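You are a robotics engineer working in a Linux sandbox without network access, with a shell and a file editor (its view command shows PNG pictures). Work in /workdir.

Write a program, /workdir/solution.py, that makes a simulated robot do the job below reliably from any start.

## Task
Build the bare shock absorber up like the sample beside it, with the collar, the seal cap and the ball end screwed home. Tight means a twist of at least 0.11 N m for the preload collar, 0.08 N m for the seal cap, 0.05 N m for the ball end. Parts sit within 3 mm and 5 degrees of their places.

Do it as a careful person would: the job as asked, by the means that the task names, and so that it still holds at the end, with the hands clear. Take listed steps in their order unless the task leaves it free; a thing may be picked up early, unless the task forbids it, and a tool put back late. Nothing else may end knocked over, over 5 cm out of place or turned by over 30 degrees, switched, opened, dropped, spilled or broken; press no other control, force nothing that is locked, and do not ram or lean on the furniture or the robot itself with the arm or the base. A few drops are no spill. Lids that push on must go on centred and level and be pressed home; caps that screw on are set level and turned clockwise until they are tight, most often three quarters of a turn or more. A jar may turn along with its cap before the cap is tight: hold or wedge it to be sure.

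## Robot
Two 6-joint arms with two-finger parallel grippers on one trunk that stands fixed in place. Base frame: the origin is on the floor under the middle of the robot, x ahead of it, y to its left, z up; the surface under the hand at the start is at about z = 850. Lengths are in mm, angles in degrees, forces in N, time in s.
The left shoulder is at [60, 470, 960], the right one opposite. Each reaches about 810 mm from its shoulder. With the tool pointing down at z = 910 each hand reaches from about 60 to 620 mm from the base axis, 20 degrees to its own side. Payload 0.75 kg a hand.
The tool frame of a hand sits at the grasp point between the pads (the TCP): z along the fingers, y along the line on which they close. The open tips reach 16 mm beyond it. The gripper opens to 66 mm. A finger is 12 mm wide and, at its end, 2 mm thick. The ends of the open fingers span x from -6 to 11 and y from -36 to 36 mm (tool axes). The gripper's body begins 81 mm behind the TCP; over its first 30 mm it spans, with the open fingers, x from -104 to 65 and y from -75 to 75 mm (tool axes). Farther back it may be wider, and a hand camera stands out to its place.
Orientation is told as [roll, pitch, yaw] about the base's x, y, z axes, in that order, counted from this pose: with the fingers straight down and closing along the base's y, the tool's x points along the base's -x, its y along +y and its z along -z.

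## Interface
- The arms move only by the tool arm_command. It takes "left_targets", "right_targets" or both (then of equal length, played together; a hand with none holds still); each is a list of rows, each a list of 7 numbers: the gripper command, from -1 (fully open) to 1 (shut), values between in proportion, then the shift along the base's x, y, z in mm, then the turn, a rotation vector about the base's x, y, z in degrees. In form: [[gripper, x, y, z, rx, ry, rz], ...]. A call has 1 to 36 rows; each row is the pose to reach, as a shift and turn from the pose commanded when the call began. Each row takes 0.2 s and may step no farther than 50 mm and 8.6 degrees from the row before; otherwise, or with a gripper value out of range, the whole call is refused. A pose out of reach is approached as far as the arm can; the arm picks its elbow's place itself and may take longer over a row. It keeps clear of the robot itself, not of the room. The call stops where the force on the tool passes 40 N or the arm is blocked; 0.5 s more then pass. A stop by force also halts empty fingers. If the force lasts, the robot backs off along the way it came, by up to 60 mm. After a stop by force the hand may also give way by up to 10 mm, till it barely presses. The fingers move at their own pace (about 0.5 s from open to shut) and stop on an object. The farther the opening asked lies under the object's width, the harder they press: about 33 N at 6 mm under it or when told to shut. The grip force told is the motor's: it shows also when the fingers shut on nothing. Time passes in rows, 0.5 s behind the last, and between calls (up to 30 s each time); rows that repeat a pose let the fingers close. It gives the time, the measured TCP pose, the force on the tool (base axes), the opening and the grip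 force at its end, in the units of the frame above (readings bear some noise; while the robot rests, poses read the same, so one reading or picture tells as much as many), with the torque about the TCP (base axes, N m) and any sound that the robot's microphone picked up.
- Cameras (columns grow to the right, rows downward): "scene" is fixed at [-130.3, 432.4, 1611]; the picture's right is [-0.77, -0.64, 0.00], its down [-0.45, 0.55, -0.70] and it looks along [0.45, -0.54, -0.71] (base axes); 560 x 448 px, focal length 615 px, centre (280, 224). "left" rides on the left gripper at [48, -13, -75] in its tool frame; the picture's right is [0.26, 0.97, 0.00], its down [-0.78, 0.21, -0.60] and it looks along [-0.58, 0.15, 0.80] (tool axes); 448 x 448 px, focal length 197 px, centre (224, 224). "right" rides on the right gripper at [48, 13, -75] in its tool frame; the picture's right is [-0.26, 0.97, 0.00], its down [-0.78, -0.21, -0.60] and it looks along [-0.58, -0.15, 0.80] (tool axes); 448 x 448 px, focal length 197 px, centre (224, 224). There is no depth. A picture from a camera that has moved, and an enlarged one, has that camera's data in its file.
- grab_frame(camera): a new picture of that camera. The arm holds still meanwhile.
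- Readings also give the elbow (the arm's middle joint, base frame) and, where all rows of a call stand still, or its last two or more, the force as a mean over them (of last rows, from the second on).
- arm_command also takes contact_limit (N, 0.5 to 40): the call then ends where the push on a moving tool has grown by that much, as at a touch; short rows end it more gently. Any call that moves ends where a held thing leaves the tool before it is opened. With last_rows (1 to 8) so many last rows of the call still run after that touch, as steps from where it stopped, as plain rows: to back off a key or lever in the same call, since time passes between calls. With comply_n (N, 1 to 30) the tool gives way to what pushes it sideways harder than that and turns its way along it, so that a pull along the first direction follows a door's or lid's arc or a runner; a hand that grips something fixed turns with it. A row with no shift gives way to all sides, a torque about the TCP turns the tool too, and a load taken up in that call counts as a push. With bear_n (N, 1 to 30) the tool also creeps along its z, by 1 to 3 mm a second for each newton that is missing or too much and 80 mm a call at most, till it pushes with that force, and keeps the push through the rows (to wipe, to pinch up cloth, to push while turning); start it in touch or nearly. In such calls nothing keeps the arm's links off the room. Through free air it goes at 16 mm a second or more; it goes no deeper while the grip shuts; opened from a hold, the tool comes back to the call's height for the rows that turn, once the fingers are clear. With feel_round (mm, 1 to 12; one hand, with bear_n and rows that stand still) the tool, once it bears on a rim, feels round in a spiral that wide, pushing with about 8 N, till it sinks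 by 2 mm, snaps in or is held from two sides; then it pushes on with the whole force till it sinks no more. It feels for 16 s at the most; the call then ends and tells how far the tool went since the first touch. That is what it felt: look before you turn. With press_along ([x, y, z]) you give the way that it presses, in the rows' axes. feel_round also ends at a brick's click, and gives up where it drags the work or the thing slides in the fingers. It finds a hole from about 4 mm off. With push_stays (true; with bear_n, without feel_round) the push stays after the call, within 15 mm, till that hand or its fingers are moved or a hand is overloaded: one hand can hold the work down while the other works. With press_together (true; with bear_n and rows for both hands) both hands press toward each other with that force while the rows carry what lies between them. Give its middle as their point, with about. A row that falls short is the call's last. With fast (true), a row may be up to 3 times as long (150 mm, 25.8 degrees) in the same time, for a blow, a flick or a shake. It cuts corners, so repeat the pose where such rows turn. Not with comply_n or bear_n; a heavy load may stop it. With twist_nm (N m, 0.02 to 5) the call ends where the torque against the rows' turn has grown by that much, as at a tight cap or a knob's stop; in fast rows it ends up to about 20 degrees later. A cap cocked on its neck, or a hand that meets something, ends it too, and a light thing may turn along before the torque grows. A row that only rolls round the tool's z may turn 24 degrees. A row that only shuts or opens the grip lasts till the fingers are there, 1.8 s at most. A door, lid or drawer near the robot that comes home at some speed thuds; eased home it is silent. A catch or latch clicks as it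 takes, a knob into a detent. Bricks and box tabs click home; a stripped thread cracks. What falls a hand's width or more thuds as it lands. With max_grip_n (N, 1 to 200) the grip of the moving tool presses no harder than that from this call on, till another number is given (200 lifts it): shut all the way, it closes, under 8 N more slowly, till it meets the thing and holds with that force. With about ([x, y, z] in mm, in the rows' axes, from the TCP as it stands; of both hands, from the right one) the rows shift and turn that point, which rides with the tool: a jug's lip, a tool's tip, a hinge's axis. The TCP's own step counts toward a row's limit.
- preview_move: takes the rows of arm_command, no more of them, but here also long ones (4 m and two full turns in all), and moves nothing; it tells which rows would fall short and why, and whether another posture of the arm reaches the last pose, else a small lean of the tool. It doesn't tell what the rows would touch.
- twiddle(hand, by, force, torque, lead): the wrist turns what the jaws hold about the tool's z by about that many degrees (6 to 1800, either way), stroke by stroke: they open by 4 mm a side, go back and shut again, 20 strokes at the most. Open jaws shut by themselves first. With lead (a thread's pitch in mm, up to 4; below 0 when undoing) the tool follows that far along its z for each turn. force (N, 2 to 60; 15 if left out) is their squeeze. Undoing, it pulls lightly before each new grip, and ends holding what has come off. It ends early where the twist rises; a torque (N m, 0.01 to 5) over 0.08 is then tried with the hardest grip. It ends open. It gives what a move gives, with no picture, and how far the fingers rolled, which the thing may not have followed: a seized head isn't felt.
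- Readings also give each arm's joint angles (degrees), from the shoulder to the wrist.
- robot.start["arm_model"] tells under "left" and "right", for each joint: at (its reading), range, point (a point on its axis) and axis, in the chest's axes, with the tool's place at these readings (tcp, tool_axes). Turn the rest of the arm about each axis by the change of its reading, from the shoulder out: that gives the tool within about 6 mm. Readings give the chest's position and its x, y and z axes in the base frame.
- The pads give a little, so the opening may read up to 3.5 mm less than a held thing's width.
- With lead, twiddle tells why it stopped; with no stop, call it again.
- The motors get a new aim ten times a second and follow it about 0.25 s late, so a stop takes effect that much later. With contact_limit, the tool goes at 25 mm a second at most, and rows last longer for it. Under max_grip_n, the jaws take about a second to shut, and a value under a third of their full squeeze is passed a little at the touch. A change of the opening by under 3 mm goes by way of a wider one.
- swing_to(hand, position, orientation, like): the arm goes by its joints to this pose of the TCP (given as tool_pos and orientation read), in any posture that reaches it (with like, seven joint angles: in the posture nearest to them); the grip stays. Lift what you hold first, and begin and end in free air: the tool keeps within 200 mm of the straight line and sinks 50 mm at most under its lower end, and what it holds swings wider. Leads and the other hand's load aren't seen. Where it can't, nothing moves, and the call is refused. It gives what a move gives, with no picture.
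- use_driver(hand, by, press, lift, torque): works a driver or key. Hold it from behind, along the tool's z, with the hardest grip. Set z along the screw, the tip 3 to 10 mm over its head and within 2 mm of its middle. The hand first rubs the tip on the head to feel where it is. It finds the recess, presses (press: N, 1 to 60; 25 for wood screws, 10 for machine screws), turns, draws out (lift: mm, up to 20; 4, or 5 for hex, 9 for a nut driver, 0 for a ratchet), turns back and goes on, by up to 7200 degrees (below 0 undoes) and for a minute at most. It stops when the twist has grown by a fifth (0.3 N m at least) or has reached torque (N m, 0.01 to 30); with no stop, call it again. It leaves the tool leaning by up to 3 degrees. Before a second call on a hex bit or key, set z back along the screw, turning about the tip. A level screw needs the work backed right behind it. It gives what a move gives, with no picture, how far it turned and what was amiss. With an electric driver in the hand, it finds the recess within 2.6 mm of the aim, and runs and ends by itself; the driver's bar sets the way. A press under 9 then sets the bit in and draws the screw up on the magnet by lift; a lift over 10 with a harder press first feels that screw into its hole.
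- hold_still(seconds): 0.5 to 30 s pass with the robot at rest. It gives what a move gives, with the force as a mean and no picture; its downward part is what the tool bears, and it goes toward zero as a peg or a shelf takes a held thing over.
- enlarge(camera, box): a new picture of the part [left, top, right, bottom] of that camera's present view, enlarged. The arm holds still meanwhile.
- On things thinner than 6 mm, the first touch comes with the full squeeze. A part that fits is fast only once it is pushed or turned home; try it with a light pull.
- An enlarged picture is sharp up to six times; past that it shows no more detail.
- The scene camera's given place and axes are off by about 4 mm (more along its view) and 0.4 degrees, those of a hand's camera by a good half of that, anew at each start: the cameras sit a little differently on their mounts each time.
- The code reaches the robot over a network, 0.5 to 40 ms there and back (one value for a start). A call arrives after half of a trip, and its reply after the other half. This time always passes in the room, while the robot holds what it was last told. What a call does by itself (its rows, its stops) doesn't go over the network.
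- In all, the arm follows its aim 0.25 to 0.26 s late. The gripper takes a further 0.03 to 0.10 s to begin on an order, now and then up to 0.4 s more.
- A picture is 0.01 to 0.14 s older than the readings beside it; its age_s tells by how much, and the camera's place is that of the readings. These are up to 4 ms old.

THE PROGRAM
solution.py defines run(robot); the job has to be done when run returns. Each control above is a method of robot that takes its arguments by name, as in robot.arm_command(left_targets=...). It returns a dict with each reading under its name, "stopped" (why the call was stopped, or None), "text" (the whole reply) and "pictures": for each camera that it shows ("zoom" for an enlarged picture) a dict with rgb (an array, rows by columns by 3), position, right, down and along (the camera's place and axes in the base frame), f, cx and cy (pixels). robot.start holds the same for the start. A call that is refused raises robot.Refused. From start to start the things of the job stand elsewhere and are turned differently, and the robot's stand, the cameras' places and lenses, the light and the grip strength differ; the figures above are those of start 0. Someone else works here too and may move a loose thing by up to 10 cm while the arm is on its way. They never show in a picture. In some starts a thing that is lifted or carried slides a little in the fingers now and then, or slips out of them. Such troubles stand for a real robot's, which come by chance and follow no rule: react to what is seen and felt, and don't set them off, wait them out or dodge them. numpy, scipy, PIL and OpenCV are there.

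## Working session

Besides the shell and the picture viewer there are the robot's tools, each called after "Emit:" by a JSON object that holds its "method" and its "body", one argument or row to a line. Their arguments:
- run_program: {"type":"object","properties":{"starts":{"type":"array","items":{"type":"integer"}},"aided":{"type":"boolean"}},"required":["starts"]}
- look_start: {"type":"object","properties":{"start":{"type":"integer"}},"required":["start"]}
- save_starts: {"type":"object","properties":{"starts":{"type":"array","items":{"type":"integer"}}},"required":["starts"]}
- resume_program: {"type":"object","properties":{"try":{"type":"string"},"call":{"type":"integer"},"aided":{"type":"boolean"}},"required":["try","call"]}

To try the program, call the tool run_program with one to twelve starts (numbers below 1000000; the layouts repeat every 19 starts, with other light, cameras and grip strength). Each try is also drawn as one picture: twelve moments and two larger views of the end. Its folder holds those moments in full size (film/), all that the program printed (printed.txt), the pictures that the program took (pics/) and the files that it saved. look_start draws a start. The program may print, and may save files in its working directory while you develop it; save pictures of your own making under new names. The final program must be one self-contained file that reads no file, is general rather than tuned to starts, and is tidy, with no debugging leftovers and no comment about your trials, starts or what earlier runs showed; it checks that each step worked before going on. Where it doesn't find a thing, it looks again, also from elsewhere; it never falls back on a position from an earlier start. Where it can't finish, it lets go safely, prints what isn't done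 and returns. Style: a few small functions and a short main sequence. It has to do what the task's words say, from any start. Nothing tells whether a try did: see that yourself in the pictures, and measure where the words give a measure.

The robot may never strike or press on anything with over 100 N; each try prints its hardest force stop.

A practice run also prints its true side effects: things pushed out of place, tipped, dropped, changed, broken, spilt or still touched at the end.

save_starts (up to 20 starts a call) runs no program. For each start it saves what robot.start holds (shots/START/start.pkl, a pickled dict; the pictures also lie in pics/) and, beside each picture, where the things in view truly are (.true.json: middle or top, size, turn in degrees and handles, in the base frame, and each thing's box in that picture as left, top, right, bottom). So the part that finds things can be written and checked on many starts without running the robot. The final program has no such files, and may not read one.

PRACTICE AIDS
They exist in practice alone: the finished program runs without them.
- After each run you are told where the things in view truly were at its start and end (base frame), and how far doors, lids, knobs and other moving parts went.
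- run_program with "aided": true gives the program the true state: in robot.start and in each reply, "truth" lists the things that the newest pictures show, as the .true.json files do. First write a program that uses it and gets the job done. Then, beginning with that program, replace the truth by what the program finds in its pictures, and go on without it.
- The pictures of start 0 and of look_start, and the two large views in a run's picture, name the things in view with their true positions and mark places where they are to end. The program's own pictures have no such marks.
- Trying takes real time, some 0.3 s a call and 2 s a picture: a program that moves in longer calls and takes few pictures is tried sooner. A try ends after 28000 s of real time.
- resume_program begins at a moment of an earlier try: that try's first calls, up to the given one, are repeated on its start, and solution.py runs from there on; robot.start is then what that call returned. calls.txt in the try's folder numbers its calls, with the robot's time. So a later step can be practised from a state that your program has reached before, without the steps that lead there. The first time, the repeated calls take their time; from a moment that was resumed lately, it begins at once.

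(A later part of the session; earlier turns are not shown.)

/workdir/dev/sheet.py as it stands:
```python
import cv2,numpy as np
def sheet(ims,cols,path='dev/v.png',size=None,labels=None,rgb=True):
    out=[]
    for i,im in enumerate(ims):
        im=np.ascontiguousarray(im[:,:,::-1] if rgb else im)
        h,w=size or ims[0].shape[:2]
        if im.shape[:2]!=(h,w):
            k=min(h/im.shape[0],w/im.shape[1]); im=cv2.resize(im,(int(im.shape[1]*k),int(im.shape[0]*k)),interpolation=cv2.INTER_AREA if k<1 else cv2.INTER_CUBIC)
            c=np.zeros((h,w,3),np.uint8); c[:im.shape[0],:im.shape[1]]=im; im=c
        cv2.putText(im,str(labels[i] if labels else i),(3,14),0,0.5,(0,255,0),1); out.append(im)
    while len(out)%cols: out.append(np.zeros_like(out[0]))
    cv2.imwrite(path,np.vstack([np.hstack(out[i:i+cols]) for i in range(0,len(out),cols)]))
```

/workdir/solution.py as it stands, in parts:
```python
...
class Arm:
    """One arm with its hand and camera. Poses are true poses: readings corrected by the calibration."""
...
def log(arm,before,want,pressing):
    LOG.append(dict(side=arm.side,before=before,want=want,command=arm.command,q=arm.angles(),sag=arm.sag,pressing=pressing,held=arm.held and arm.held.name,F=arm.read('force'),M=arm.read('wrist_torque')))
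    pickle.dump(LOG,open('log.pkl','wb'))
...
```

```bash
cd /workdir; cut -c1-210 runs/011_start9/printed.txt | tail -n +7 | sed 's/the commanded pose is now the measured one//'
```

```text
[5] t=23 table preload collar l share 0.61 [-5.57 -1.94  1.64 -0.79 -0.27 -0.24]
  settle 8 [ 0.03 -0.18 -0.6 ]
miss [ 0.03 -0.18 -0.6 ]
at part tips [ 99.4  119.24   4.73] tilt 0.7 F [-5.  2. -0.] Mz -0.04 lag6 0.5 w 51.0 0.1 ([475.0, 200.0, 854.0], -85.0, 0)
shut tips [ 98.9  120.38   4.96] tilt 0.9 F [-8.  4.  0.] Mz -0.04 lag6 0.4 w 28.0 23.2 ([474.0, 200.0, 855.0], -85.0, 0)
[6] t=34 held preload collar l share 0.46 [-0.62 -0.12 -0.4   0.17 -0.8   0.  ] grip [-0.84 -0.02 21.81] [  1.47  -0.83 -57.28]
lifted tips [ 98.1  120.5   25.27] tilt 1.3 F [ 0.  1. -4.] Mz -0.04 lag6 0.5 w 28.0 23.6 ([474.0, 200.0, 875.0], -84.0, 1)
[7] t=40 stand l share 0.86 [-0.05  0.14  0.07  0.04 -0.02 -0.03]
[8] t=40 held preload collar l share 0.45 [ 0.01 -0.    0.73  0.82 -1.08 -0.  ] grip [-0.83 -0.03 21.08] [  2.54  -1.66 -57.22]
  settle 5 [ 0.1   0.26 -0.04]
  settle 9 [ 0.53  0.86 -0.7 ]
low tips [-1.5  -0.9  42.29] tilt 3.4 F [-0. -0.  6.] Mz 0.02 lag6 0.1 w 28.0 23.2 ([375.0, 80.0, 892.0], -14.0, 0)
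open tips [-1.61 -0.77 42.08] tilt 3.4 F [-1. -0.  5.] Mz 0.02 lag6 0.1 w 37.9 0.1 ([375.0, 80.0, 892.0], -14.0, 0)
  settle 2 [ 0.28  0.03 -0.11]
shut tips [ 0.37 -0.17 41.34] tilt 0.0 F [ 3. -4.  0.] Mz -0.02 lag6 0.4 w 27.9 11.9 ([375.0, 80.0, 892.0], -14.0, 0)
turned tips [-0.42 -1.3  42.57] tilt 0.1 F [ 4. -4. -1.] Mz 0.05 lag6 -0.5 w 27.9 13.7 ([375.0, 80.0, 893.0], 137.0, 0)
  settle 1 [ 0.36 -0.44  0.19]
shut tips [ 0.05 -0.12 39.52] tilt 0.2 F [-0. -1.  2.] Mz 0.08 lag6 0.0 w 27.9 12.9 ([375.0, 80.0, 892.0], 136.0, 0)
turned tips [-0.22 -0.76 38.71] tilt 0.3 F [ 1. -4.  4.] Mz 0.1 lag6 -0.6 w 27.9 13.3 ([375.0, 80.0, 891.0], -74.0, 0)
  settle 9 [ 0.6  -0.31  0.8 ]
shut tips [ 0.11 -0.31 41.11] tilt 0.2 F [-5.  4.  0.] Mz 0.06 lag6 -0.1 w 27.9 12.6 ([375.0, 80.0, 891.0], -75.0, 0)
turned tips [-0.34 -0.81 40.58] tilt 0.3 F [ 0. -2.  2.] Mz 0.12 lag6 -0.2 w 27.9 12.5 ([375.0, 80.0, 890.0], 75.0, 0)
  settle 9 [ 0.92 -0.36 -1.36]
shut tips [ 0.72 -0.03 39.81] tilt 0.6 F [ 2. -5. -0.] Mz -0.06 lag6 0.4 w 27.9 12.4 ([375.0, 80.0, 890.0], 75.0, 0)
turned tips [-0.74 -0.81 39.57] tilt 0.8 F [ 3. -4. -0.] Mz 0.07 lag6 -0.2 w 27.4 12.6 ([375.0, 80.0, 890.0], -137.0, 0)
  settle 1 [ 0.31 -0.36 -0.06]
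shut tips [ 0.31 -0.33 40.19] tilt 0.8 F [-2.  0.  0.] Mz 0.07 lag6 -0.1 w 27.4 12.8 ([375.0, 80.0, 890.0], -138.0, 0)
turned tips [-0.27 -0.94 40.05] tilt 0.9 F [ 1. -2.  1.] Mz 0.12 lag6 -0.3 w 27.4 12.9 ([375.0, 80.0, 889.0], 12.0, 0)
  settle 1 [-0.13 -0.33  0.2 ]
shut tips [ 0.65 -0.14 40.02] tilt 0.9 F [-1.  1. -0.] Mz -0.08 lag6 0.2 w 27.6 13.3 ([375.0, 80.0, 889.0], 11.0, 0)
turned tips [-0.76 -1.05 39.75] tilt 0.9 F [-0. -0.  2.] Mz 0.14 lag6 -0.8 w 27.4 12.8 ([375.0, 80.0, 889.0], 162.0, 0)
  settle 0 [ 0.11 -0.01  0.13]
shut tips [ 0.32 -0.45 40.19] tilt 0.9 F [-5.  5. -0.] Mz -0.1 lag6 0.3 w 27.4 13.3 ([375.0, 80.0, 889.0], 161.0, 0)
turned tips [-3.13 -1.16 40.28] tilt 0.9 F [ 0. -0.  4.] Mz -0.11 lag6 0.0 w 27.9 13.7 ([375.0, 80.0, 889.0], 138.0, 0) stopped in row 3 (left hand): the torque grew by the amount asked; the commanded pose is n
shut tips [ 0.89 -0.26 41.83] tilt 0.8 F [-2.  4.  0.] Mz -0.05 lag6 -1.3 w 27.9 23.5 ([375.0, 80.0, 889.0], 138.0, 0)
tightened tips [-1.66 -1.15 41.61] tilt 0.6 F [-1.  0. -0.] Mz -0.17 lag6 0.0 w 27.2 22.8 ([375.0, 80.0, 889.0], 136.0, 0) stopped in row 23 (left hand): the torque grew by the amount asked; the commanded pose 
[9] t=166 table spacer ring l share 0.55 [-4.66 -1.25 -0.4  -0.11 -0.46  0.47]
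Traceback (most recent call last):
  File "solution.py", line 587, in run
    pick(arm,part,pose([*truth(robot.start,part.name)['centre'][:2],850]),-70 if part is COLLAR and n==9 else 0)
    ~~~~^^^^^^^^^^^^^^^^^^^^^^^^^^^^^^^^^^^^^^^^^^^^^^^^^^^^^^^^^^^^^^^^^^^^^^^^^^^^^^^^^^^^^^^^^^^^^^^^^^^^^^^^
  File "solution.py", line 564, in pick
    arm.move(raised(T,5),10); print('miss',arm.settle(T)); tell(arm,part.name,'at part')
                                           ~~~~~~~~~~^^^
  File "solution.py", line 442, in settle
    self.move(goal)
    ~~~~~~~~~^^^^^^
  File "solution.py", line 424, in move
    stopped = self.play(list(piece), **options)
  File "solution.py", line 402, in play
    stopped = self.send(commands, **options)
  File "solution.py", line 390, in send
    self.reading = self.robot.arm_command(**{f"{self.side}_targets": rows + rows[-1:] * rest}, **options)
                   ~~~~~~~~~~~~~~~~~~~~~~^^^^^^^^^^^^^^^^^^^^^^^^^^^^^^^^^^^^^^^^^^^^^^^^^^^^^^^^^^^^^^^^
Refused: row 1 steps farther than a row can; nothing moved
```

```bash
cd /workdir; cut -c1-230 runs/011_start15/printed.txt | sed 's/the commanded pose is now the measured one//; s/the torque grew by the amount asked/TWIST/' | grep -v settle | head -48
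```

```text
[0] t=3 fingers r share 0.89 [-1.97  0.73  1.68 -0.05  0.    0.07]
[1] t=3 stand r share 0.93 [ 8.    7.89 -4.13  0.76 -1.22  1.16]
[2] t=7 stand r share 0.95 [ 0.24  0.13  0.77  0.15 -0.21 -0.05]
[3] t=12 stand r share 0.94 [ 0.43 -0.15 -0.37 -0.08  0.04 -0.03]
[4] t=16 stand r share 0.94 [ 0.01 -0.05  0.55  0.02  0.01  0.01]
cal [-0.21 -0.25 -0.06  0.55  1.79  0.95  0.52 -1.26  1.64 -0.03  0.06 -0.05  0.1  -0.18  0.01]
[5] t=21 table preload collar r share 0.51 [-5.75 -1.23  1.48  0.02  0.12 -0.36]
miss [-0.1  -0.31 -0.01]
at part tips [ 59.35 -61.92   3.99] tilt 0.4 F [-4. -1.  0.] Mz -0.04 lag6 -0.4 w 51.0 0.0 ([385.0, -333.0, 854.0], 157.0, 0)
shut tips [ 59.57 -61.24   5.12] tilt 0.5 F [-5. -2.  1.] Mz -0.07 lag6 -0.3 w 27.4 31.1 ([385.0, -331.0, 856.0], 156.0, 0)
[6] t=28 held preload collar r share 0.52 [ 0.97  0.9   0.88  0.15 -1.17  0.  ] grip [-0.65 -0.12 20.85] [  1.17   0.39 -57.29]
lifted tips [ 59.18 -63.15  32.98] tilt 0.4 F [-1. -0. -5.] Mz 0.03 lag6 0.2 w 27.4 31.1 ([385.0, -333.0, 884.0], 156.0, 1)
[7] t=31 stand r share 0.92 [ 0.06  0.35 -0.22 -0.03 -0.03 -0.  ]
[8] t=31 held preload collar r share 0.49 [-0.65  0.3   1.79 -0.82 -0.5   0.  ] grip [ 0.04  0.2  19.08] [  1.66   1.22 -57.26]
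low tips [-0.96 -0.71 40.81] tilt 2.2 F [-1. -0. 11.] Mz -0.08 lag6 -0.2 w 27.2 30.8 ([325.0, -270.0, 892.0], 154.0, 0)
open tips [-0.71 -0.48 40.78] tilt 2.2 F [-1. -2. 10.] Mz -0.09 lag6 -0.0 w 37.2 0.1 ([325.0, -270.0, 892.0], 154.0, 0)
shut tips [-1.07 -1.06 39.01] tilt 0.5 F [ 3.  3. -0.] Mz -0.01 lag6 -0.1 w 27.7 11.2 ([325.0, -270.0, 892.0], 154.0, 0)
turned tips [-1.56 -2.44 39.33] tilt 0.4 F [-0.  0. -0.] Mz 0.02 lag6 0.0 w 27.6 11.6 ([325.0, -270.0, 892.0], 141.0, 0) stopped in row 3 (right hand): TWIST; the commanded pose is now the measured on
shut tips [-2.39 -1.47 39.53] tilt 0.7 F [1. 1. 1.] Mz 0.0 lag6 -1.1 w 27.1 30.8 ([325.0, -270.0, 892.0], 141.0, 0)
tightened tips [-1.94 -2.04 39.54] tilt 0.4 F [1. 0. 2.] Mz -0.09 lag6 -1.0 w 27.1 30.9 ([325.0, -270.0, 892.0], 169.0, 0)
[9] t=92 table spacer ring r share 0.72 [-4.23 -3.01  0.55 -0.24 -0.66 -0.43]
miss [ 0.66  0.88 -0.64]
at part tips [-73.74  70.27   3.87] tilt 6.7 F [-2. -5. 14.] Mz -0.01 lag6 -0.8 w 51.1 3.1 ([251.0, -198.0, 854.0], 88.0, 0) stops so far: 3, the hardest at 46 N
shut tips [-72.52  73.65   3.44] tilt 7.6 F [ 0. -1.  4.] Mz -0.05 lag6 -0.4 w 26.4 30.6 ([252.0, -196.0, 854.0], 88.0, 1) stops so far: 3, the hardest at 46 N
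[10] t=107 held spacer ring r share 0.71 [ 0.71  2.5   0.52  0.83 -1.02 -0.  ] grip [ 0.11 -0.45 20.44] [ -1.63   6.25 -56.94]
lifted tips [-71.2   74.69  29.66] tilt 0.4 F [-4. -6. -1.] Mz -0.05 lag6 -0.4 w 26.4 31.2 ([253.0, -195.0, 880.0], 88.0, 6) stops so far: 3, the hardest at 46 N
[11] t=110 stand r share 0.91 [-0.07  0.51 -0.08  0.04  0.04  0.04]
[12] t=110 held spacer ring r share 0.66 [ 0.   -0.02 -0.01 -0.03 -0.02 -0.  ] grip [ 0.1  -0.47 20.44] [ -1.6    6.28 -56.93]
low tips [-0.16 -0.51 53.52] tilt 7.4 F [3. 2. 7.] Mz -0.07 lag6 1.1 w 26.2 31.1 ([325.0, -270.0, 905.0], 90.0, 9) stops so far: 3, the hardest at 46 N
open tips [-0.45  0.02 53.42] tilt 7.5 F [1. 2. 0.] Mz -0.08 lag6 1.0 w 37.1 0.1 ([325.0, -270.0, 900.0], 89.0, 0) stops so far: 3, the hardest at 46 N
[13] t=140 table seal cap r share 0.66 [-4.06 -2.8  -1.69  0.11  1.37  0.42]
miss [12.5   4.69 -1.39]
at part tips [ -9.73 -87.59   2.37] tilt 3.9 F [-2. -0.  7.] Mz 0.04 lag6 0.0 w 40.9 0.1 ([327.0, -352.0, 856.0], 68.0, 0) stops so far: 12, the hardest at 71 N stopped in row 2 (right hand): the force on the tool passed its limit
shut tips [ -8.6  -87.07   2.44] tilt 3.9 F [0. 0. 2.] Mz 0.03 lag6 0.0 w 0.0 18.3 ([331.0, -361.0, 856.0], 71.0, 0) stops so far: 12, the hardest at 71 N
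[14] t=153 held seal cap r share 0.00 [0. 0. 0. 0. 0. 0.] grip [-11.47   4.36  22.33] [ -1.78  -3.52 -57.16]
lifted tips [ -6.05 -91.15   1.27] tilt 5.2 F [-1. -2.  5.] Mz 0.02 lag6 0.0 w 0.0 0.0 ([336.0, -365.0, 856.0], 82.0, 0) stops so far: 13, the hardest at 71 N stopped in row 3 (right hand): the force on the tool passed its limit a
[15] t=157 stand r share 0.89 [-0.19 -0.71  0.07 -0.06  0.01  0.05]
[16] t=157 held seal cap r share 0.00 [ 0.  0.  0. -0.  0.  0.] grip [-11.47   4.36  22.33] [ -1.78  -3.52 -57.16]
on tip tips [-11.93  -3.47 132.13] tilt 4.0 F [1. 2. 3.] Mz -0.1 lag6 -0.4 w 0.0 0.1 ([336.0, -365.0, 856.0], 82.0, 0) stops so far: 13, the hardest at 71 N
low tips [-12.76  -3.66  87.57] tilt 3.9 F [1. 2. 4.] Mz 0.1 lag6 0.1 w 0.2 1.9 ([336.0, -365.0, 856.0], 82.0, 0) stops so far: 13, the hardest at 71 N
open tips [-13.07  -3.86  87.48] tilt 3.9 F [ 0.  2. -0.] Mz -0.05 lag6 -0.0 w 28.0 0.0 ([336.0, -365.0, 856.0], 82.0, 0) stops so far: 13, the hardest at 71 N
shut tips [ 0.94  0.78 85.34] tilt 0.9 F [-2. -0.  2.] Mz -0.1 lag6 0.9 w 12.5 11.0 ([336.0, -365.0, 856.0], 82.0, 0) stops so far: 13, the hardest at 71 N
turned tips [ 1.15  0.48 85.41] tilt 2.3 F [-1. -0. -0.] Mz -0.21 lag6 0.0 w 12.6 15.7 ([336.0, -365.0, 856.0], 82.0, 0) right hand out of reach, approached as far as the arm can: row 9 (row 9: joint 6 at its end (1 is at the shou
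shut tips [ 1.89  0.11 85.6 ] tilt 2.5 F [-1. -2. -1.] Mz 0.15 lag6 0.4 w 12.5 31.0 ([336.0, -365.0, 856.0], 82.0, 0) stops so far: 13, the hardest at 71 N
tightened tips [ 1.99  0.11 85.6 ] tilt 2.5 F [ 1. -1.  1.] Mz 0.45 lag6 0.0 w 12.5 31.3 ([336.0, -365.0, 856.0], 82.0, 0) stops so far: 13, the hardest at 71 N stopped in row 4 (right hand): TWIST; t
[17] t=207 table bump stop r share 0.83 [-3.49 -2.32  1.65 -0.08  0.18 -0.24]
Traceback (most recent call last):
```

View /workdir/runs/011_start15/film.png

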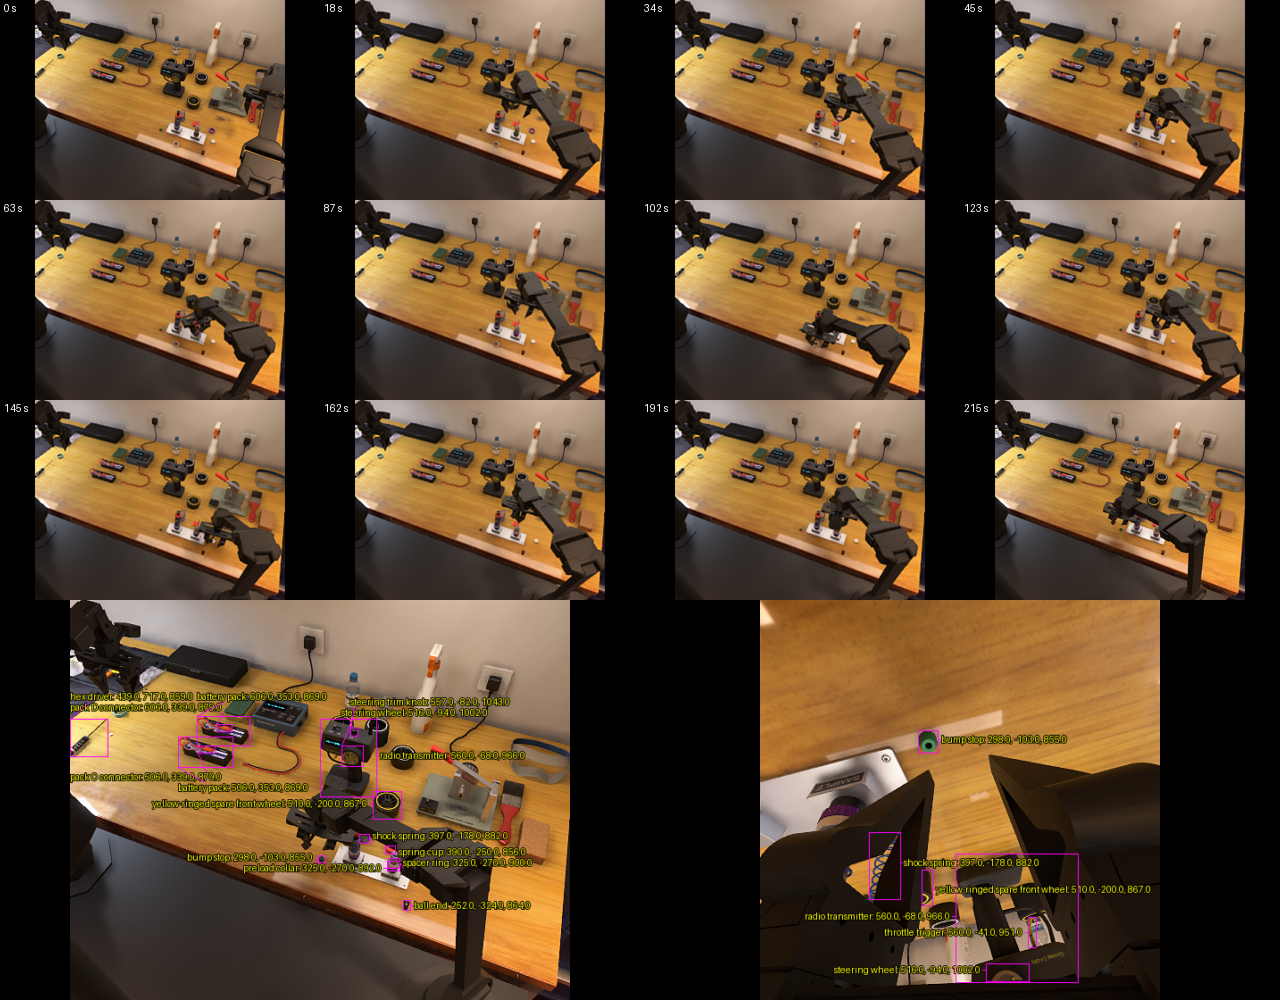

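```bash
cd /workdir
python3 - <<'E'
import json,glob,numpy as np
names=['preload collar','spacer ring','seal cap','bump stop','shock spring','spring cup','ball end']
allrel={}
for s in range(19):
    th={}
    for f in glob.glob(f'shots/{s}/pics/*.true.json')+glob.glob(f'shots/{s}/*.true.json'):
        d=json.load(open(f)); d=d if isinstance(d,list) else d.get('things',d)
        for t in d: th[t['name']]=t
    if s==9: print(th['radio transmitter'])
    ref=None
    for n,o in (('radio transmitter',(235,202)),('yellow-ringed spare front wheel',(185,70)),('tyre truer',(275,-100))):
        if n in th: ref=np.array(th[n]['centre'][:2])-o; break
    print(s,ref,' '.join('(%4d,%4d)'%tuple(np.array(th[n]['centre'][:2])-ref) if n in th else '(   ?,   ?)' for n in names))
    for n,t in th.items():
        if n not in names: allrel.setdefault(n,[]).append((*(np.array(t['centre'])-[*ref,850]),*t.get('size',[0,0,0]),t.get('yaw',0) or 0))
for n,v in allrel.items():
    v=np.array(v,float); 
    if np.hypot(*np.median(v,0)[:2])<480: print(n,len(v),np.median(v,0).round(),np.ptp(v,0).round()[[0,1,6]])
E
```

```text
0 [325.  30.] (   9,-195) ( 115, -64) (  46, 196) (  -7, 182) (  18, -94) ( -60,  61) ( -89,  10)
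1 [325. 130.] ( 121,-117) (  83,  76) ( -58, 146) ( -64,-141) (  62, -50) (  80, 284) ( -14, -77)
2 [325. 130.] (  21,-192) ( -68, 128) (  25, 235) ( -67,-210) ( 105,  35) (  22,-105) ( -98,-156)
3 [325. 130.] (  75,  28) (  48, 318) (  56, 179) ( -33,-228) ( -75, -76) ( -26, 213) (  84,-186)
4 [325. 130.] ( 129,-106) (  -5,-101) ( 128, -15) (  79, -44) ( -17,-163) (  84, 109) (  20,-205)
5 [425.  30.] ( 128, -12) (  90, 146) (  80, 192) ( -55, 107) (  36,-108) ( -67, 312) ( -76, -15)
6 [325. 130.] ( -11, -88) (  48, 212) ( 121, -60) ( 111,  -5) (  98,-174) ( 104, 251) ( -75, -32)Traceback (most recent call last):
  File "<stdin>", line 13, in <module>
  File "<stdin>", line 13, in <genexpr>
TypeError: unsupported operand type(s) for -: 'float' and 'NoneType'
```

```bash
cd /workdir; cat > dev/layouts.py <<'E'
import json,glob,numpy as np,pickle
names=['preload collar','spacer ring','seal cap','bump stop','shock spring','spring cup','ball end']
rough=json.load(open('/workdir/dev/rough.json'))
def things(s):
    th={}
    for f in glob.glob(f'/workdir/shots/{s}/pics/*.true.json')+glob.glob(f'/workdir/shots/{s}/*.true.json'):
        d=json.load(open(f)); d=d if isinstance(d,list) else d.get('things',d)
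        for t in d: th[t['name']]=t
    return th
def stand(s):
    th=things(s)
    for n,o in (('radio transmitter',(235,202)),('yellow-ringed spare front wheel',(185,70)),('tyre truer',(275,-100))):
        if n in th: return np.array(th[n]['centre'][:2])-o
    return np.array((375,-120.))
if __name__=='__main__':
    allrel={}
    for s in range(19):
        th=things(s); ref=stand(s)
        print(s,ref,' '.join('(%4d,%4d)'%tuple(np.array(th[n]['centre'][:2])-ref) if n in th else '(   ?,   ?)' for n in names))
        for n,t in th.items():
            if n not in names and s!=7: allrel.setdefault(n,[]).append((*(np.array(t['centre'])-[*ref,850]),*t.get('size',[0,0,0]),t.get('yaw',0) or 0))
    for n,v in allrel.items():
        v=np.array(v,float); 
        if np.hypot(*np.median(v,0)[:2])<480: print(n,len(v),np.median(v,0).round(),np.ptp(v,0).round()[[0,1,6]])
    print(list(things(7)))
E
python3 dev/layouts.py | tail -n +8
```

```text
7 [ 375. -120.] ( 102,   9) ( -15, 220) (  72,  68) (  93,-100) (  56,  -5) (  23, 275) ( -60,  80)
8 [325.  30.] ( -81,  49) (  78,  74) (   8, 305) ( -92, 147) ( 121,-218) (  21, 206) ( -25, 146)
9 [375.  80.] ( 100, 120) ( 109, 235) (  63,  16) (  22, 204) ( -92,  -5) ( -26, 175) ( -79,  65)
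10 [375.  80.] ( 128, -34) (  61, 303) (  -1, 286) ( -49,-155) (  36, -82) (  83, 147) ( -79,  41)
11 [325.  30.] (  82, -51) ( -74, 128) (  76,  95) ( -22, 223) (  37,-210) ( -26, 299) ( -84,  -5)
12 [425. 130.] (  22,-130) (  44, 173) ( 103, 164) ( -37,-115) (  28,-220) ( -66, 203) (  35, -70)
13 [425. 130.] ( 120, -10) ( 126,-105) ( -35, 170) ( -81,  53) ( -11,-246) (  -5, 291) ( -84,  13)
14 [375. -20.] (  68,  69) (  -9, 236) ( 123, 264) ( -55,  64) ( -28, -90) ( -50, 153) (  52, -61)
15 [ 375. -120.] (  10,-213) (-124, -78) ( -48,-232) ( -77,  17) (  22, -58) (  15,-130) (-123,-204)
16 [375. -20.] (  69, -79) (  50, 324) (  80, 119) ( -85,  91) ( -15,-126) ( 118, -24) ( -58,-194)
17 [375. -20.] (  22,-139) ( -56, 244) ( 101, 111) ( -74,   3) (  74, -74) ( -69, 346) ( -79,-115)
18 [375. 130.] ( 105,-186) ( -65, 159) ( -26, 220) (  84, 110) (  53,-224) ( 126,  -4) ( -45,-102)
steering wheel 17 [191. 176. 152.   0.   0.   0.   0.] [0. 0. 0.]
steering trim knob 17 [232. 188. 193.   0.   0.   0.   0.] [0. 0. 0.]
transmitter power switch 15 [232. 237. 192.   0.   0.   0.   0.] [0. 0. 0.]
radio transmitter 16 [235. 202. 116. 134.  76. 232. -90.] [0. 0. 0.]
truing lever 17 [251. -77. 155.   0.   0.   0.   0.] [ 50. 150.   0.]
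yellow-ringed spare front wheel 17 [185.  70.  17.  69.  69.  35. -90.] [0. 0. 0.]
truer switch 9 [219. -26.  40.   0.   0.   0.   0.] [0. 0. 0.]
truer arbor 14 [ 258. -100.   70.    0.    0.    0.    0.] [ 50. 150.   0.]
sanding block 13 [ 215. -295.   15.  110.   62.   30.    0.] [ 50. 150.   0.]
tyre truer 5 [ 275. -100.   60.  190.  150.  120.  -90.] [0. 0. 0.]
throttle trigger 1 [235. 229. 101.   0.   0.   0.   0.] [0. 0. 0.]
charging lead plug 2 [165. 422.   3.  14.   6.  20.   0.] [ 50. 150.   0.]
red charging lead 1 [248. 405.   3.   0.   0.   0.   0.] [0. 0. 0.]
pack C connector 1 [131. 459.  29.   0.   0.   0.   0.] [0. 0. 0.]
['bump stop', 'spacer ring', 'shock spring', 'spring cup', 'preload collar', 'seal cap', 'ball end', 'truing lever', 'pack C connector', 'battery pack', 'truer arbor', 'charging lead plug', 'truer switch', 'sanding block']
```

```bash
cd /workdir; cat > dev/sag.py <<'E'
import sys,pickle,glob; sys.path.insert(0,'/workdir')
from solution import *
class R: pass
for s,side in ((9,'left'),(15,'right')):
    r=R(); r.start=pickle.load(open(f'shots/{s}/start.pkl','rb')); arm=Arm(r,side)
    L=pickle.load(open(f'runs/011_start{s}/log.pkl','rb'))
    print(arm.axes.round(1).tolist(), arm.limits.tolist())
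    for l in L[:34]:
        p=np.array([l['before'],*l['want']]); d=p[-1]-p[-2]
        print((l['command']-l['q']).round(2),'want',d.round(2),'miss',(p[-1]-l['q']).round(2),len(p)-1,l['q'][1:3].round())
E
python3 dev/sag.py
```

```text
[[0.0, 0.0, -1.0], [0.2, 1.0, 0.0], [0.2, 1.0, 0.0], [-1.0, 0.2, -0.2], [0.2, 1.0, 0.0], [0.0, -0.0, 1.0]] [[-175.0, 175.0], [-104.0, 70.0], [2.0, 178.0], [-175.0, 175.0], [-105.0, 126.0], [-175.0, 175.0]]
[ 0.15 -0.   -2.22  0.09  0.7   0.27] want [ 2.    4.1  -6.09  0.01  1.91  2.01] miss [ 0.02 -0.17 -0.5  -0.16  0.   -0.02] 10 [21. 52.]
[ 0.29 -0.4  -1.62  0.23  0.23 -0.39] want [ 0.02  0.64 -0.15  0.22 -0.45 -3.57] miss [ 0.14 -0.57  0.6  -0.01 -0.08 -0.07] 11 [29. 53.]
[-0.27 -1.83 -0.47  0.09  0.2   0.54] want [-0.16 -0.4   0.58  0.05 -0.16  3.61] miss [-0.16 -0.89  0.64 -0.15 -0.03  0.33] 21 [17. 71.]
[ 0.24 -0.48 -1.4   0.03  0.3  -0.18] want [ 0.08  0.72 -0.92 -0.    0.18 -3.7 ] miss [ 0.11  0.25  0.18 -0.06 -0.29 -0.12] 10 [26. 61.]
[ 0.22 -0.34 -1.71  0.02  0.56 -0.18] want [-0.    0.13 -1.55  0.    1.42  0.  ] miss [-0.02  0.13 -0.14 -0.01 -0.03  0.  ] 1 [26. 59.]
[-0.39  0.02 -2.29  0.22  1.11 -0.56] want [-0.81  0.54 -0.93 -0.01  0.39 -4.35] miss [-0.23  0.36 -0.58  0.2   0.52 -0.38] 15 [30. 52.]
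[-0.33 -0.56 -0.57  0.13  0.41 -0.13] want [-0.04  1.12  2.24  0.03 -3.3  -0.06] miss [ 0.06 -0.57  0.62 -0.11 -0.3   0.43] 5 [33. 72.]
[ 0.24 -0.66 -0.23  0.19  0.01  0.39] want [ 0.18  0.12  1.19 -0.03 -1.39  0.29] miss [ 0.22 -0.68  0.34  0.2  -0.4   0.36] 3 [34. 76.]
[ 0.23 -0.66 -0.64  0.18  0.57 -0.16] want [ 0.    0.    0.16  0.74 -0.46 -0.25] miss [-0.   -0.   -0.41 -0.06  0.56  0.05] 1 [34. 77.]
[ 0.24 -0.7  -1.2   0.12  0.34  0.32] want [ 0.    0.   -0.42 -0.06  0.57  0.03] miss [ 0.   -0.04  0.12  0.14 -0.23 -0.07] 1 [34. 76.]
[ 0.21 -0.73 -1.12 -0.02  0.5   0.05] want [ 0.    0.    0.    0.14 -0.07 -0.05] miss [-0.02 -0.03  0.08 -0.27  0.33  0.25] 1 [34. 76.]
[ 0.19 -0.73 -1.12 -0.15  0.91  0.51] want [ 0.    0.    0.   -0.32  0.43  0.12] miss [-0.03  0.    0.   -0.13  0.34  0.12] 1 [34. 76.]
[ 0.2  -0.71 -1.15 -0.04  0.62  0.48] want [ 0.    0.    0.   -0.2   0.34  0.07] miss [ 0.01  0.02 -0.03  0.11 -0.29 -0.03] 1 [34. 76.]
[ 0.12 -0.72 -1.11  0.35  0.22 -0.24] want [ 0.    0.    0.    0.14 -0.32 -0.05] miss [-0.08 -0.01  0.04  0.25 -0.29 -0.15] 1 [34. 76.]
[ 0.11 -0.73 -1.1   0.01  0.5   0.14] want [ 0.    0.    0.    0.06 -0.23 -0.02] miss [-0.01 -0.01  0.01 -0.34  0.28  0.38] 1 [34. 76.]
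[ 0.15 -0.72 -1.11 -0.04  0.6   0.49] want [ 0.    0.    0.   -0.36  0.28  0.13] miss [ 0.03  0.01 -0.01 -0.05 -0.03  0.13] 1 [34. 76.]
[ 0.25 -2.21 -1.15  0.06  0.3   0.54] want [ 0.04 -0.66 -0.59 -0.03  0.97  0.29] miss [ 0.02 -1.13  0.17  0.1  -0.32  0.05] 3 [33. 74.]
[ 0.31 -0.28 -1.81 -0.    0.59  0.19] want [ 0.    0.49 -5.21  0.02  4.51  0.01] miss [ 0.06  0.82 -0.49 -0.22 -0.03 -0.35] 5 [29. 53.]
[ 0.13 -0.24 -1.97  0.26  0.89  0.58] want [ 0.91  0.49 -0.81  0.08  0.35  4.71] miss [-0.19  0.04 -0.16  0.04  0.26  0.04] 14 [31. 50.]
[-0.32 -1.92 -0.56  0.18  0.17 -0.26] want [-0.23 -0.15  1.71  0.4  -1.48 -0.19] miss [-0.23 -0.58  0.31 -0.08 -0.32 -0.24] 3 [31. 56.]
[-0.27 -1.82 -0.91 -0.18  0.55 -0.2 ] want [ 0.    0.    0.   -0.6   0.03 -0.04] miss [ 0.05  0.1  -0.35 -0.18 -0.02  0.06] 1 [31. 56.]
[-0.3  -1.76 -1.28 -0.17  0.01 -0.21] want [ 0.    0.   -0.28 -0.07 -0.09 -0.01] miss [-0.03  0.06  0.39  0.01 -0.15 -0.01] 1 [31. 55.]
[-0.17 -1.78 -0.47 -0.23  0.17 -0.02] want [ 0.    0.    0.49 -0.06 -0.25 -0.02] miss [ 0.14 -0.02  0.09 -0.05  0.16  0.18] 1 [31. 56.]
[-0.18 -1.74 -0.54  0.29  0.43  0.27] want [0.   0.   0.   0.26 0.25 0.03] miss [-0.01  0.04 -0.07  0.26  0.01 -0.07] 1 [31. 56.]
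[-0.14 -1.77 -0.56  0.14  0.07  0.28] want [ 0.    0.    0.    0.23 -0.05  0.01] miss [ 0.04 -0.03 -0.02 -0.15  0.05  0.01] 1 [31. 56.]
[-0.19 -0.67 -0.41  0.19  0.08 -0.14] want [-0.    0.08  0.96  0.01 -1.09 -0.06] miss [-0.05  0.15  0.06  0.06  0.05  0.12] 7 [30. 66.]
[-0.26 -0.83 -0.34  0.02  0.    0.43] want [-0.05  0.22  0.51  0.06 -0.48  0.09] miss [ 0.06 -0.16  0.06 -0.27 -0.02  0.09] 1 [31. 66.]
[-0.26 -0.81 -1.21 -0.13  0.19  0.46] want [ 0.    0.   -0.2  -0.15  0.27  0.03] miss [-0.    0.03  0.23 -0.15 -0.22  0.03] 1 [31. 66.]
[-0.25 -0.82 -0.38  0.11  0.13  0.36] want [ 0.    0.    0.27 -0.16 -0.27  0.  ] miss [ 0.02 -0.01 -0.04  0.25  0.13 -0.1 ] 1 [31. 66.]
[-0.21 -0.87 -0.35  0.03  0.14 -0.17] want [ 0.    0.    0.    0.29  0.08 -0.03] miss [ 0.04 -0.06  0.03 -0.1  -0.26 -0.03] 1 [31. 66.]
[-0.19 -0.86 -0.46  0.03  0.26 -0.18] want [ 0.    0.    0.   -0.   -0.23 -0.01] miss [ 0.02  0.01 -0.11  0.01  0.25 -0.01] 1 [31. 66.]
[-0.2  -0.87 -1.12  0.16  0.08 -0.17] want [ 0.    0.   -0.19  0.04  0.36  0.02] miss [-0.01 -0.01  0.32  0.04 -0.32  0.02] 1 [31. 66.]
[-0.18 -0.85 -0.21  0.18  0.03 -0.19] want [ 0.    0.    0.3   0.01 -0.3  -0.02] miss [ 0.02  0.02  0.14  0.02  0.02 -0.02] 1 [31. 66.]
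[-0.18 -0.84 -0.48  0.25  0.17 -0.19] want [ 0.    0.    0.17  0.07 -0.01 -0.01] miss [-0.01  0.01 -0.27  0.07  0.14 -0.01] 1 [31. 66.]
[[0.0, 0.0, 1.0], [0.0, 1.0, 0.0], [0.0, 1.0, 0.0], [1.0, -0.0, 0.2], [0.0, 1.0, -0.0], [-0.0, -0.0, -1.0]] [[-175.0, 175.0], [-104.0, 70.0], [2.0, 178.0], [-175.0, 175.0], [-105.0, 126.0], [-175.0, 175.0]]
[ 0.38  0.28 -2.46  0.06  0.92  0.7 ] want [ 2.9   2.43 -2.59  0.01  0.07  2.9 ] miss [ 0.25  0.09 -0.69 -0.17  0.16  0.41] 9 [-2. 84.]
[-0.4  -0.9  -0.78  0.05  0.35  0.26] want [-0.51 -0.2   1.16 -0.04 -1.09  3.24] miss [-0.38 -0.08  0.58  0.08 -0.18 -0.43] 11 [ -7. 102.]
[ 0.13 -0.36 -1.73  0.09  0.86 -0.56] want [ 0.26  0.23 -0.26 -0.01  0.04 -3.33] miss [ 0.13 -0.56  0.15  0.04  0.11 -0.65] 22 [-0. 95.]
[-0.38 -1.37 -0.62  0.03  0.49  0.39] want [-0.56 -0.15  0.43  0.   -0.3   3.22] miss [-0.11 -0.47  0.16 -0.06  0.02  0.35] 10 [ -2. 102.]
[-0.3  -1.44 -1.52  0.13  0.6   0.39] want [-0.   -0.32 -2.05 -0.    2.37  0.  ] miss [ 0.09 -0.06  0.21  0.09 -0.27  0.  ] 1 [-3. 99.]
[-0.29 -0.44 -1.12  0.    0.15 -0.32] want [-3.49  0.87 -1.09  0.01  0.14 -3.41] miss [ 0.09 -0.1   0.61 -0.12 -0.71 -0.11] 4 [-1. 96.]
[-0.23 -0.6  -0.21 -0.17  0.4  -0.43] want [ 0.01  1.92  2.1  -0.02 -4.06 -0.02] miss [-0.25 -0.26  0.41 -0.14  0.25 -0.12] 5 [  7. 113.]
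[-0.23 -0.52 -0.55 -0.3   0.68  0.14] want [-0.02  0.48  1.09 -0.04 -1.45  0.02] miss [ 0.16 -0.18 -0.34 -0.13  0.53 -0.03] 3 [  9. 117.]
[-0.2  -0.67 -0.43  0.15  0.59 -0.54] want [ 0.    0.    0.57  0.18 -1.21 -0.11] miss [ 0.02 -0.15 -0.22  0.19  0.32 -0.11] 1 [  9. 118.]
[-0.24 -0.74 -1.29  0.38  0.66 -0.38] want [ 0.    0.   -0.44  0.24  0.63 -0.14] miss [-0.04 -0.06  0.02  0.23 -0.02  0.16] 1 [  9. 118.]
[-0.25 -0.73 -1.22  0.32  0.59 -0.43] want [ 0.    0.    0.    0.15 -0.02 -0.09] miss [-0.01  0.    0.07 -0.05 -0.07  0.11] 1 [  9. 118.]
[ 0.17 -1.72 -1.16  0.08  0.4   0.23] want [ 0.06 -0.86 -0.77 -0.19  1.69  0.17] miss [ 0.15 -0.28  0.15 -0.03 -0.28  0.17] 3 [  6. 115.]
[ 0.27 -1.36 -1.47  0.02  0.44  0.51] want [ 0.02 -0.57 -3.48 -0.01  3.99  0.03] miss [ 0.1   0.35 -0.16 -0.07 -0.24  0.28] 5 [-2. 98.]
[ 0.07 -1.45 -0.46  0.27  0.47  0.34] want [ 4.26 -0.47  0.49  0.29  0.17  4.28] miss [-0.19  0.26 -0.09 -0.01 -0.2  -0.16] 3 [ -5. 101.]
[-0.23 -0.54 -0.26  0.3   0.36 -0.2 ] want [-0.26  0.36  1.23  0.28 -1.62 -0.33] miss [-0.09  0.08  0.12  0.02  0.09 -0.11] 3 [ -4. 105.]
[-0.32 -0.55 -0.45  0.33  0.81 -0.23] want [-0.09  0.19  0.58  0.03 -0.48 -0.13] miss [-0.09 -0.01 -0.19  0.03  0.54 -0.03] 1 [ -4. 106.]
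[-0.21 -0.81 -1.13  0.07  0.4   0.41] want [ 0.    0.   -0.21 -0.11  0.55  0.04] miss [ 0.11 -0.26  0.23 -0.   -0.41  0.04] 1 [ -4. 106.]
[-0.19 -0.8  -1.1   0.49  0.52 -0.23] want [ 0.    0.    0.    0.16 -0.09 -0.03] miss [ 0.02  0.01  0.03  0.17  0.12 -0.03] 1 [ -4. 106.]
[-0.19 -0.83 -1.05  0.39  0.71 -0.26] want [ 0.    0.    0.    0.2   0.16 -0.03] miss [-0.   -0.03  0.05 -0.11 -0.09 -0.03] 1 [ -4. 106.]
[-0.06 -0.58 -0.28 -0.07  0.3  -0.16] want [ 0.    0.35  0.75 -0.01 -1.15 -0.04] miss [ 0.13 -0.04 -0.03 -0.46 -0.1   0.1 ] 7 [ -2. 113.]
[-0.03 -0.64 -0.55 -0.08  0.54  0.38] want [ 0.    0.    0.54 -0.23 -0.94  0.04] miss [ 0.03 -0.06 -0.3  -0.01  0.23  0.04] 1 [ -1. 114.]
[-0.02 -0.63 -1.26 -0.03  0.4   0.38] want [ 0.    0.   -0.36  0.03  0.33 -0.  ] miss [ 0.01  0.01  0.1  -0.21 -0.31 -0.  ] 1 [ -1. 114.]
[-0.02 -0.65 -1.05  0.02  0.16  0.05] want [ 0.    0.    0.   -0.2  -0.16  0.07] miss [ 0.   -0.01  0.21  0.1  -0.15 -0.33] 1 [ -1. 113.]
[-0.02 -0.68 -0.01 -0.12  0.26 -0.27] want [ 0.    0.    0.3   0.11 -0.29 -0.05] miss [-0.01 -0.04  0.25 -0.3   0.11 -0.05] 1 [ -1. 113.]
[-0.09 -0.66 -0.43  0.09  0.7   0.25] want [ 0.    0.    0.2  -0.31  0.17  0.12] miss [-0.07  0.02 -0.42  0.21  0.14 -0.08] 1 [ -1. 114.]
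[-0.06 -0.69 -1.13  0.06  0.22 -0.3 ] want [ 0.    0.   -0.4   0.1   0.11 -0.03] miss [ 0.03 -0.03 -0.01 -0.08 -0.48 -0.03] 1 [ -1. 114.]
[-0.08 -0.69 -1.09 -0.17  0.34 -0.01] want [ 0.    0.    0.   -0.04 -0.5  -0.01] miss [-0.02  0.    0.03 -0.05  0.12  0.29] 1 [ -1. 114.]
[-0.06 -0.7  -1.03 -0.04  0.56  0.34] want [ 0.    0.    0.   -0.09  0.16  0.04] miss [ 0.02 -0.01  0.06  0.13 -0.06  0.04] 1 [ -1. 114.]
[-0.05 -0.69 -1.03  0.06  0.65 -0.32] want [ 0.    0.    0.    0.16  0.03 -0.06] miss [ 0.02  0.01  0.   -0.03  0.03 -0.06] 1 [ -1. 114.]
[ 0.02 -0.35 -0.09 -0.11 -0.   -0.2 ] want [ 0.01  0.28  0.27 -0.01 -0.54 -0.04] miss [ 0.07  0.19 -0.06 -0.17 -0.25  0.12] 12 [  2. 118.]
[ 0.18 -1.58 -0.43  0.15  0.55 -0.4 ] want [ 0.05 -0.02  0.02 -0.11 -0.04 -3.64] miss [ 0.09  0.06 -0.4   0.32  0.3  -0.08] 16 [  2. 119.]
[ 0.13 -1.44 -1.25  0.32  0.62 -0.35] want [ 0.    0.   -0.33  0.49  0.2  -0.25] miss [-0.04  0.14 -0.13  0.16 -0.03  0.05] 1 [  2. 119.]
[ 0.14 -1.37 -1.08  0.11  0.45 -0.25] want [ 0.    0.    0.    0.08 -0.2  -0.04] miss [ 0.01  0.06  0.17 -0.21  0.2   0.16] 1 [  2. 119.]
[-0.03 -1.32 -0.62  0.18  0.8  -0.11] want [ 0.    0.    0.3  -0.19  0.    0.1 ] miss [-0.17  0.06 -0.47  0.12  0.34 -0.3 ] 1 [  2. 119.]
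```

```bash
cd /workdir; ls shots/0 shots/0/pics; python3 - <<'E'
import json
d=json.load(open('shots/0/pics/'+[f for f in __import__('os').listdir('shots/0/pics') if 'left.true' in f][0])); print(str(d)[:700])
E
```

```text
shots/0:
pics
start.pkl

shots/0/pics:
000_left.json
000_left.png
000_left.true.json
000_right.json
000_right.png
000_right.true.json
000_scene.json
000_scene.png
000_scene.true.json
{'time_s': 0.0, 'things': [{'name': 'bump stop', 'centre': [318.0, 212.0, 855.0], 'size': [13.0, 13.0, 11.0], 'yaw': -156.0, 'tilt': 0, 'foot_top_z': [850.0, 861.0], 'box': [243, 139, 252, 149]}, {'name': 'spacer ring', 'centre': [440.0, -34.0, 854.0], 'size': [27.0, 27.0, 8.0], 'yaw': -117.0, 'tilt': 0, 'foot_top_z': [850.0, 858.0]}, {'name': 'shock spring', 'centre': [343.0, -64.0, 882.0], 'size': [24.0, 24.0, 65.0], 'yaw': 111.0, 'tilt': 0, 'foot_top_z': [850.0, 915.0], 'box': [32, 107, 82, 130]}, {'name': 'spring cup', 'centre': [265.0, 91.0, 856.0], 'size': [27.0, 27.0, 12.0], 'yaw': 45.0, 'tilt': 0, 'foot_top_z': [850.0, 862.0], 'box': [167, 72, 188, 96]}, {'name': 'preload collar', 'c
```

Emit:
{"method": "save_starts", "body": {
  "starts": [19,20,21,22,23,24,25,26,27,28,29,30,31,32,33,34,35,36,37,38]
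}}

```text
shots/19: start.pkl, pics/000_scene.true.json, pics/000_right.true.json, pics/000_left.true.json
shots/20: start.pkl, pics/000_scene.true.json, pics/000_right.true.json, pics/000_left.true.json
shots/21: start.pkl, pics/000_scene.true.json, pics/000_right.true.json, pics/000_left.true.json
shots/22: start.pkl, pics/000_scene.true.json, pics/000_right.true.json, pics/000_left.true.json
shots/23: start.pkl, pics/000_scene.true.json, pics/000_right.true.json, pics/000_left.true.json
shots/24: start.pkl, pics/000_scene.true.json, pics/000_right.true.json, pics/000_left.true.json
shots/25: start.pkl, pics/000_scene.true.json, pics/000_right.true.json, pics/000_left.true.json
shots/26: start.pkl, pics/000_scene.true.json, pics/000_right.true.json, pics/000_left.true.json
shots/27: start.pkl, pics/000_scene.true.json, pics/000_right.true.json, pics/000_left.true.json
shots/28: start.pkl, pics/000_scene.true.json, pics/000_right.true.json, pics/000_left.true.json
shots/29: start.pkl, pics/000_scene.true.json, pics/000_right.true.json, pics/000_left.true.json
shots/30: start.pkl, pics/000_scene.true.json, pics/000_right.true.json, pics/000_left.true.json
shots/31: start.pkl, pics/000_scene.true.json, pics/000_right.true.json, pics/000_left.true.json
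shots/32: start.pkl, pics/000_scene.true.json, pics/000_right.true.json, pics/000_left.true.json
shots/33: start.pkl, pics/000_scene.true.json, pics/000_right.true.json, pics/000_left.true.json
shots/34: start.pkl, pics/000_scene.true.json, pics/000_right.true.json, pics/000_left.true.json
shots/35: start.pkl, pics/000_scene.true.json, pics/000_right.true.json, pics/000_left.true.json
shots/36: start.pkl, pics/000_scene.true.json, pics/000_right.true.json, pics/000_left.true.json
shots/37: start.pkl, pics/000_scene.true.json, pics/000_right.true.json, pics/000_left.true.json
shots/38: start.pkl, pics/000_scene.true.json, pics/000_right.true.json, pics/000_left.true.json
```

```bash
cd /workdir
python3 - <<'E'
import sys; sys.path.insert(0,'dev')
from sheet import sheet
import pickle
ims=[];labs=[]
for s in range(19,39):
    st=pickle.load(open(f'shots/{s}/start.pkl','rb'))
    side='right' if s%19 in(7,15) else 'left'
    ims.append(st['pictures'][side]['rgb']); labs.append(s)
sheet(ims,5,size=(336,336),labels=labs)
E
```

```text
(no output)
```

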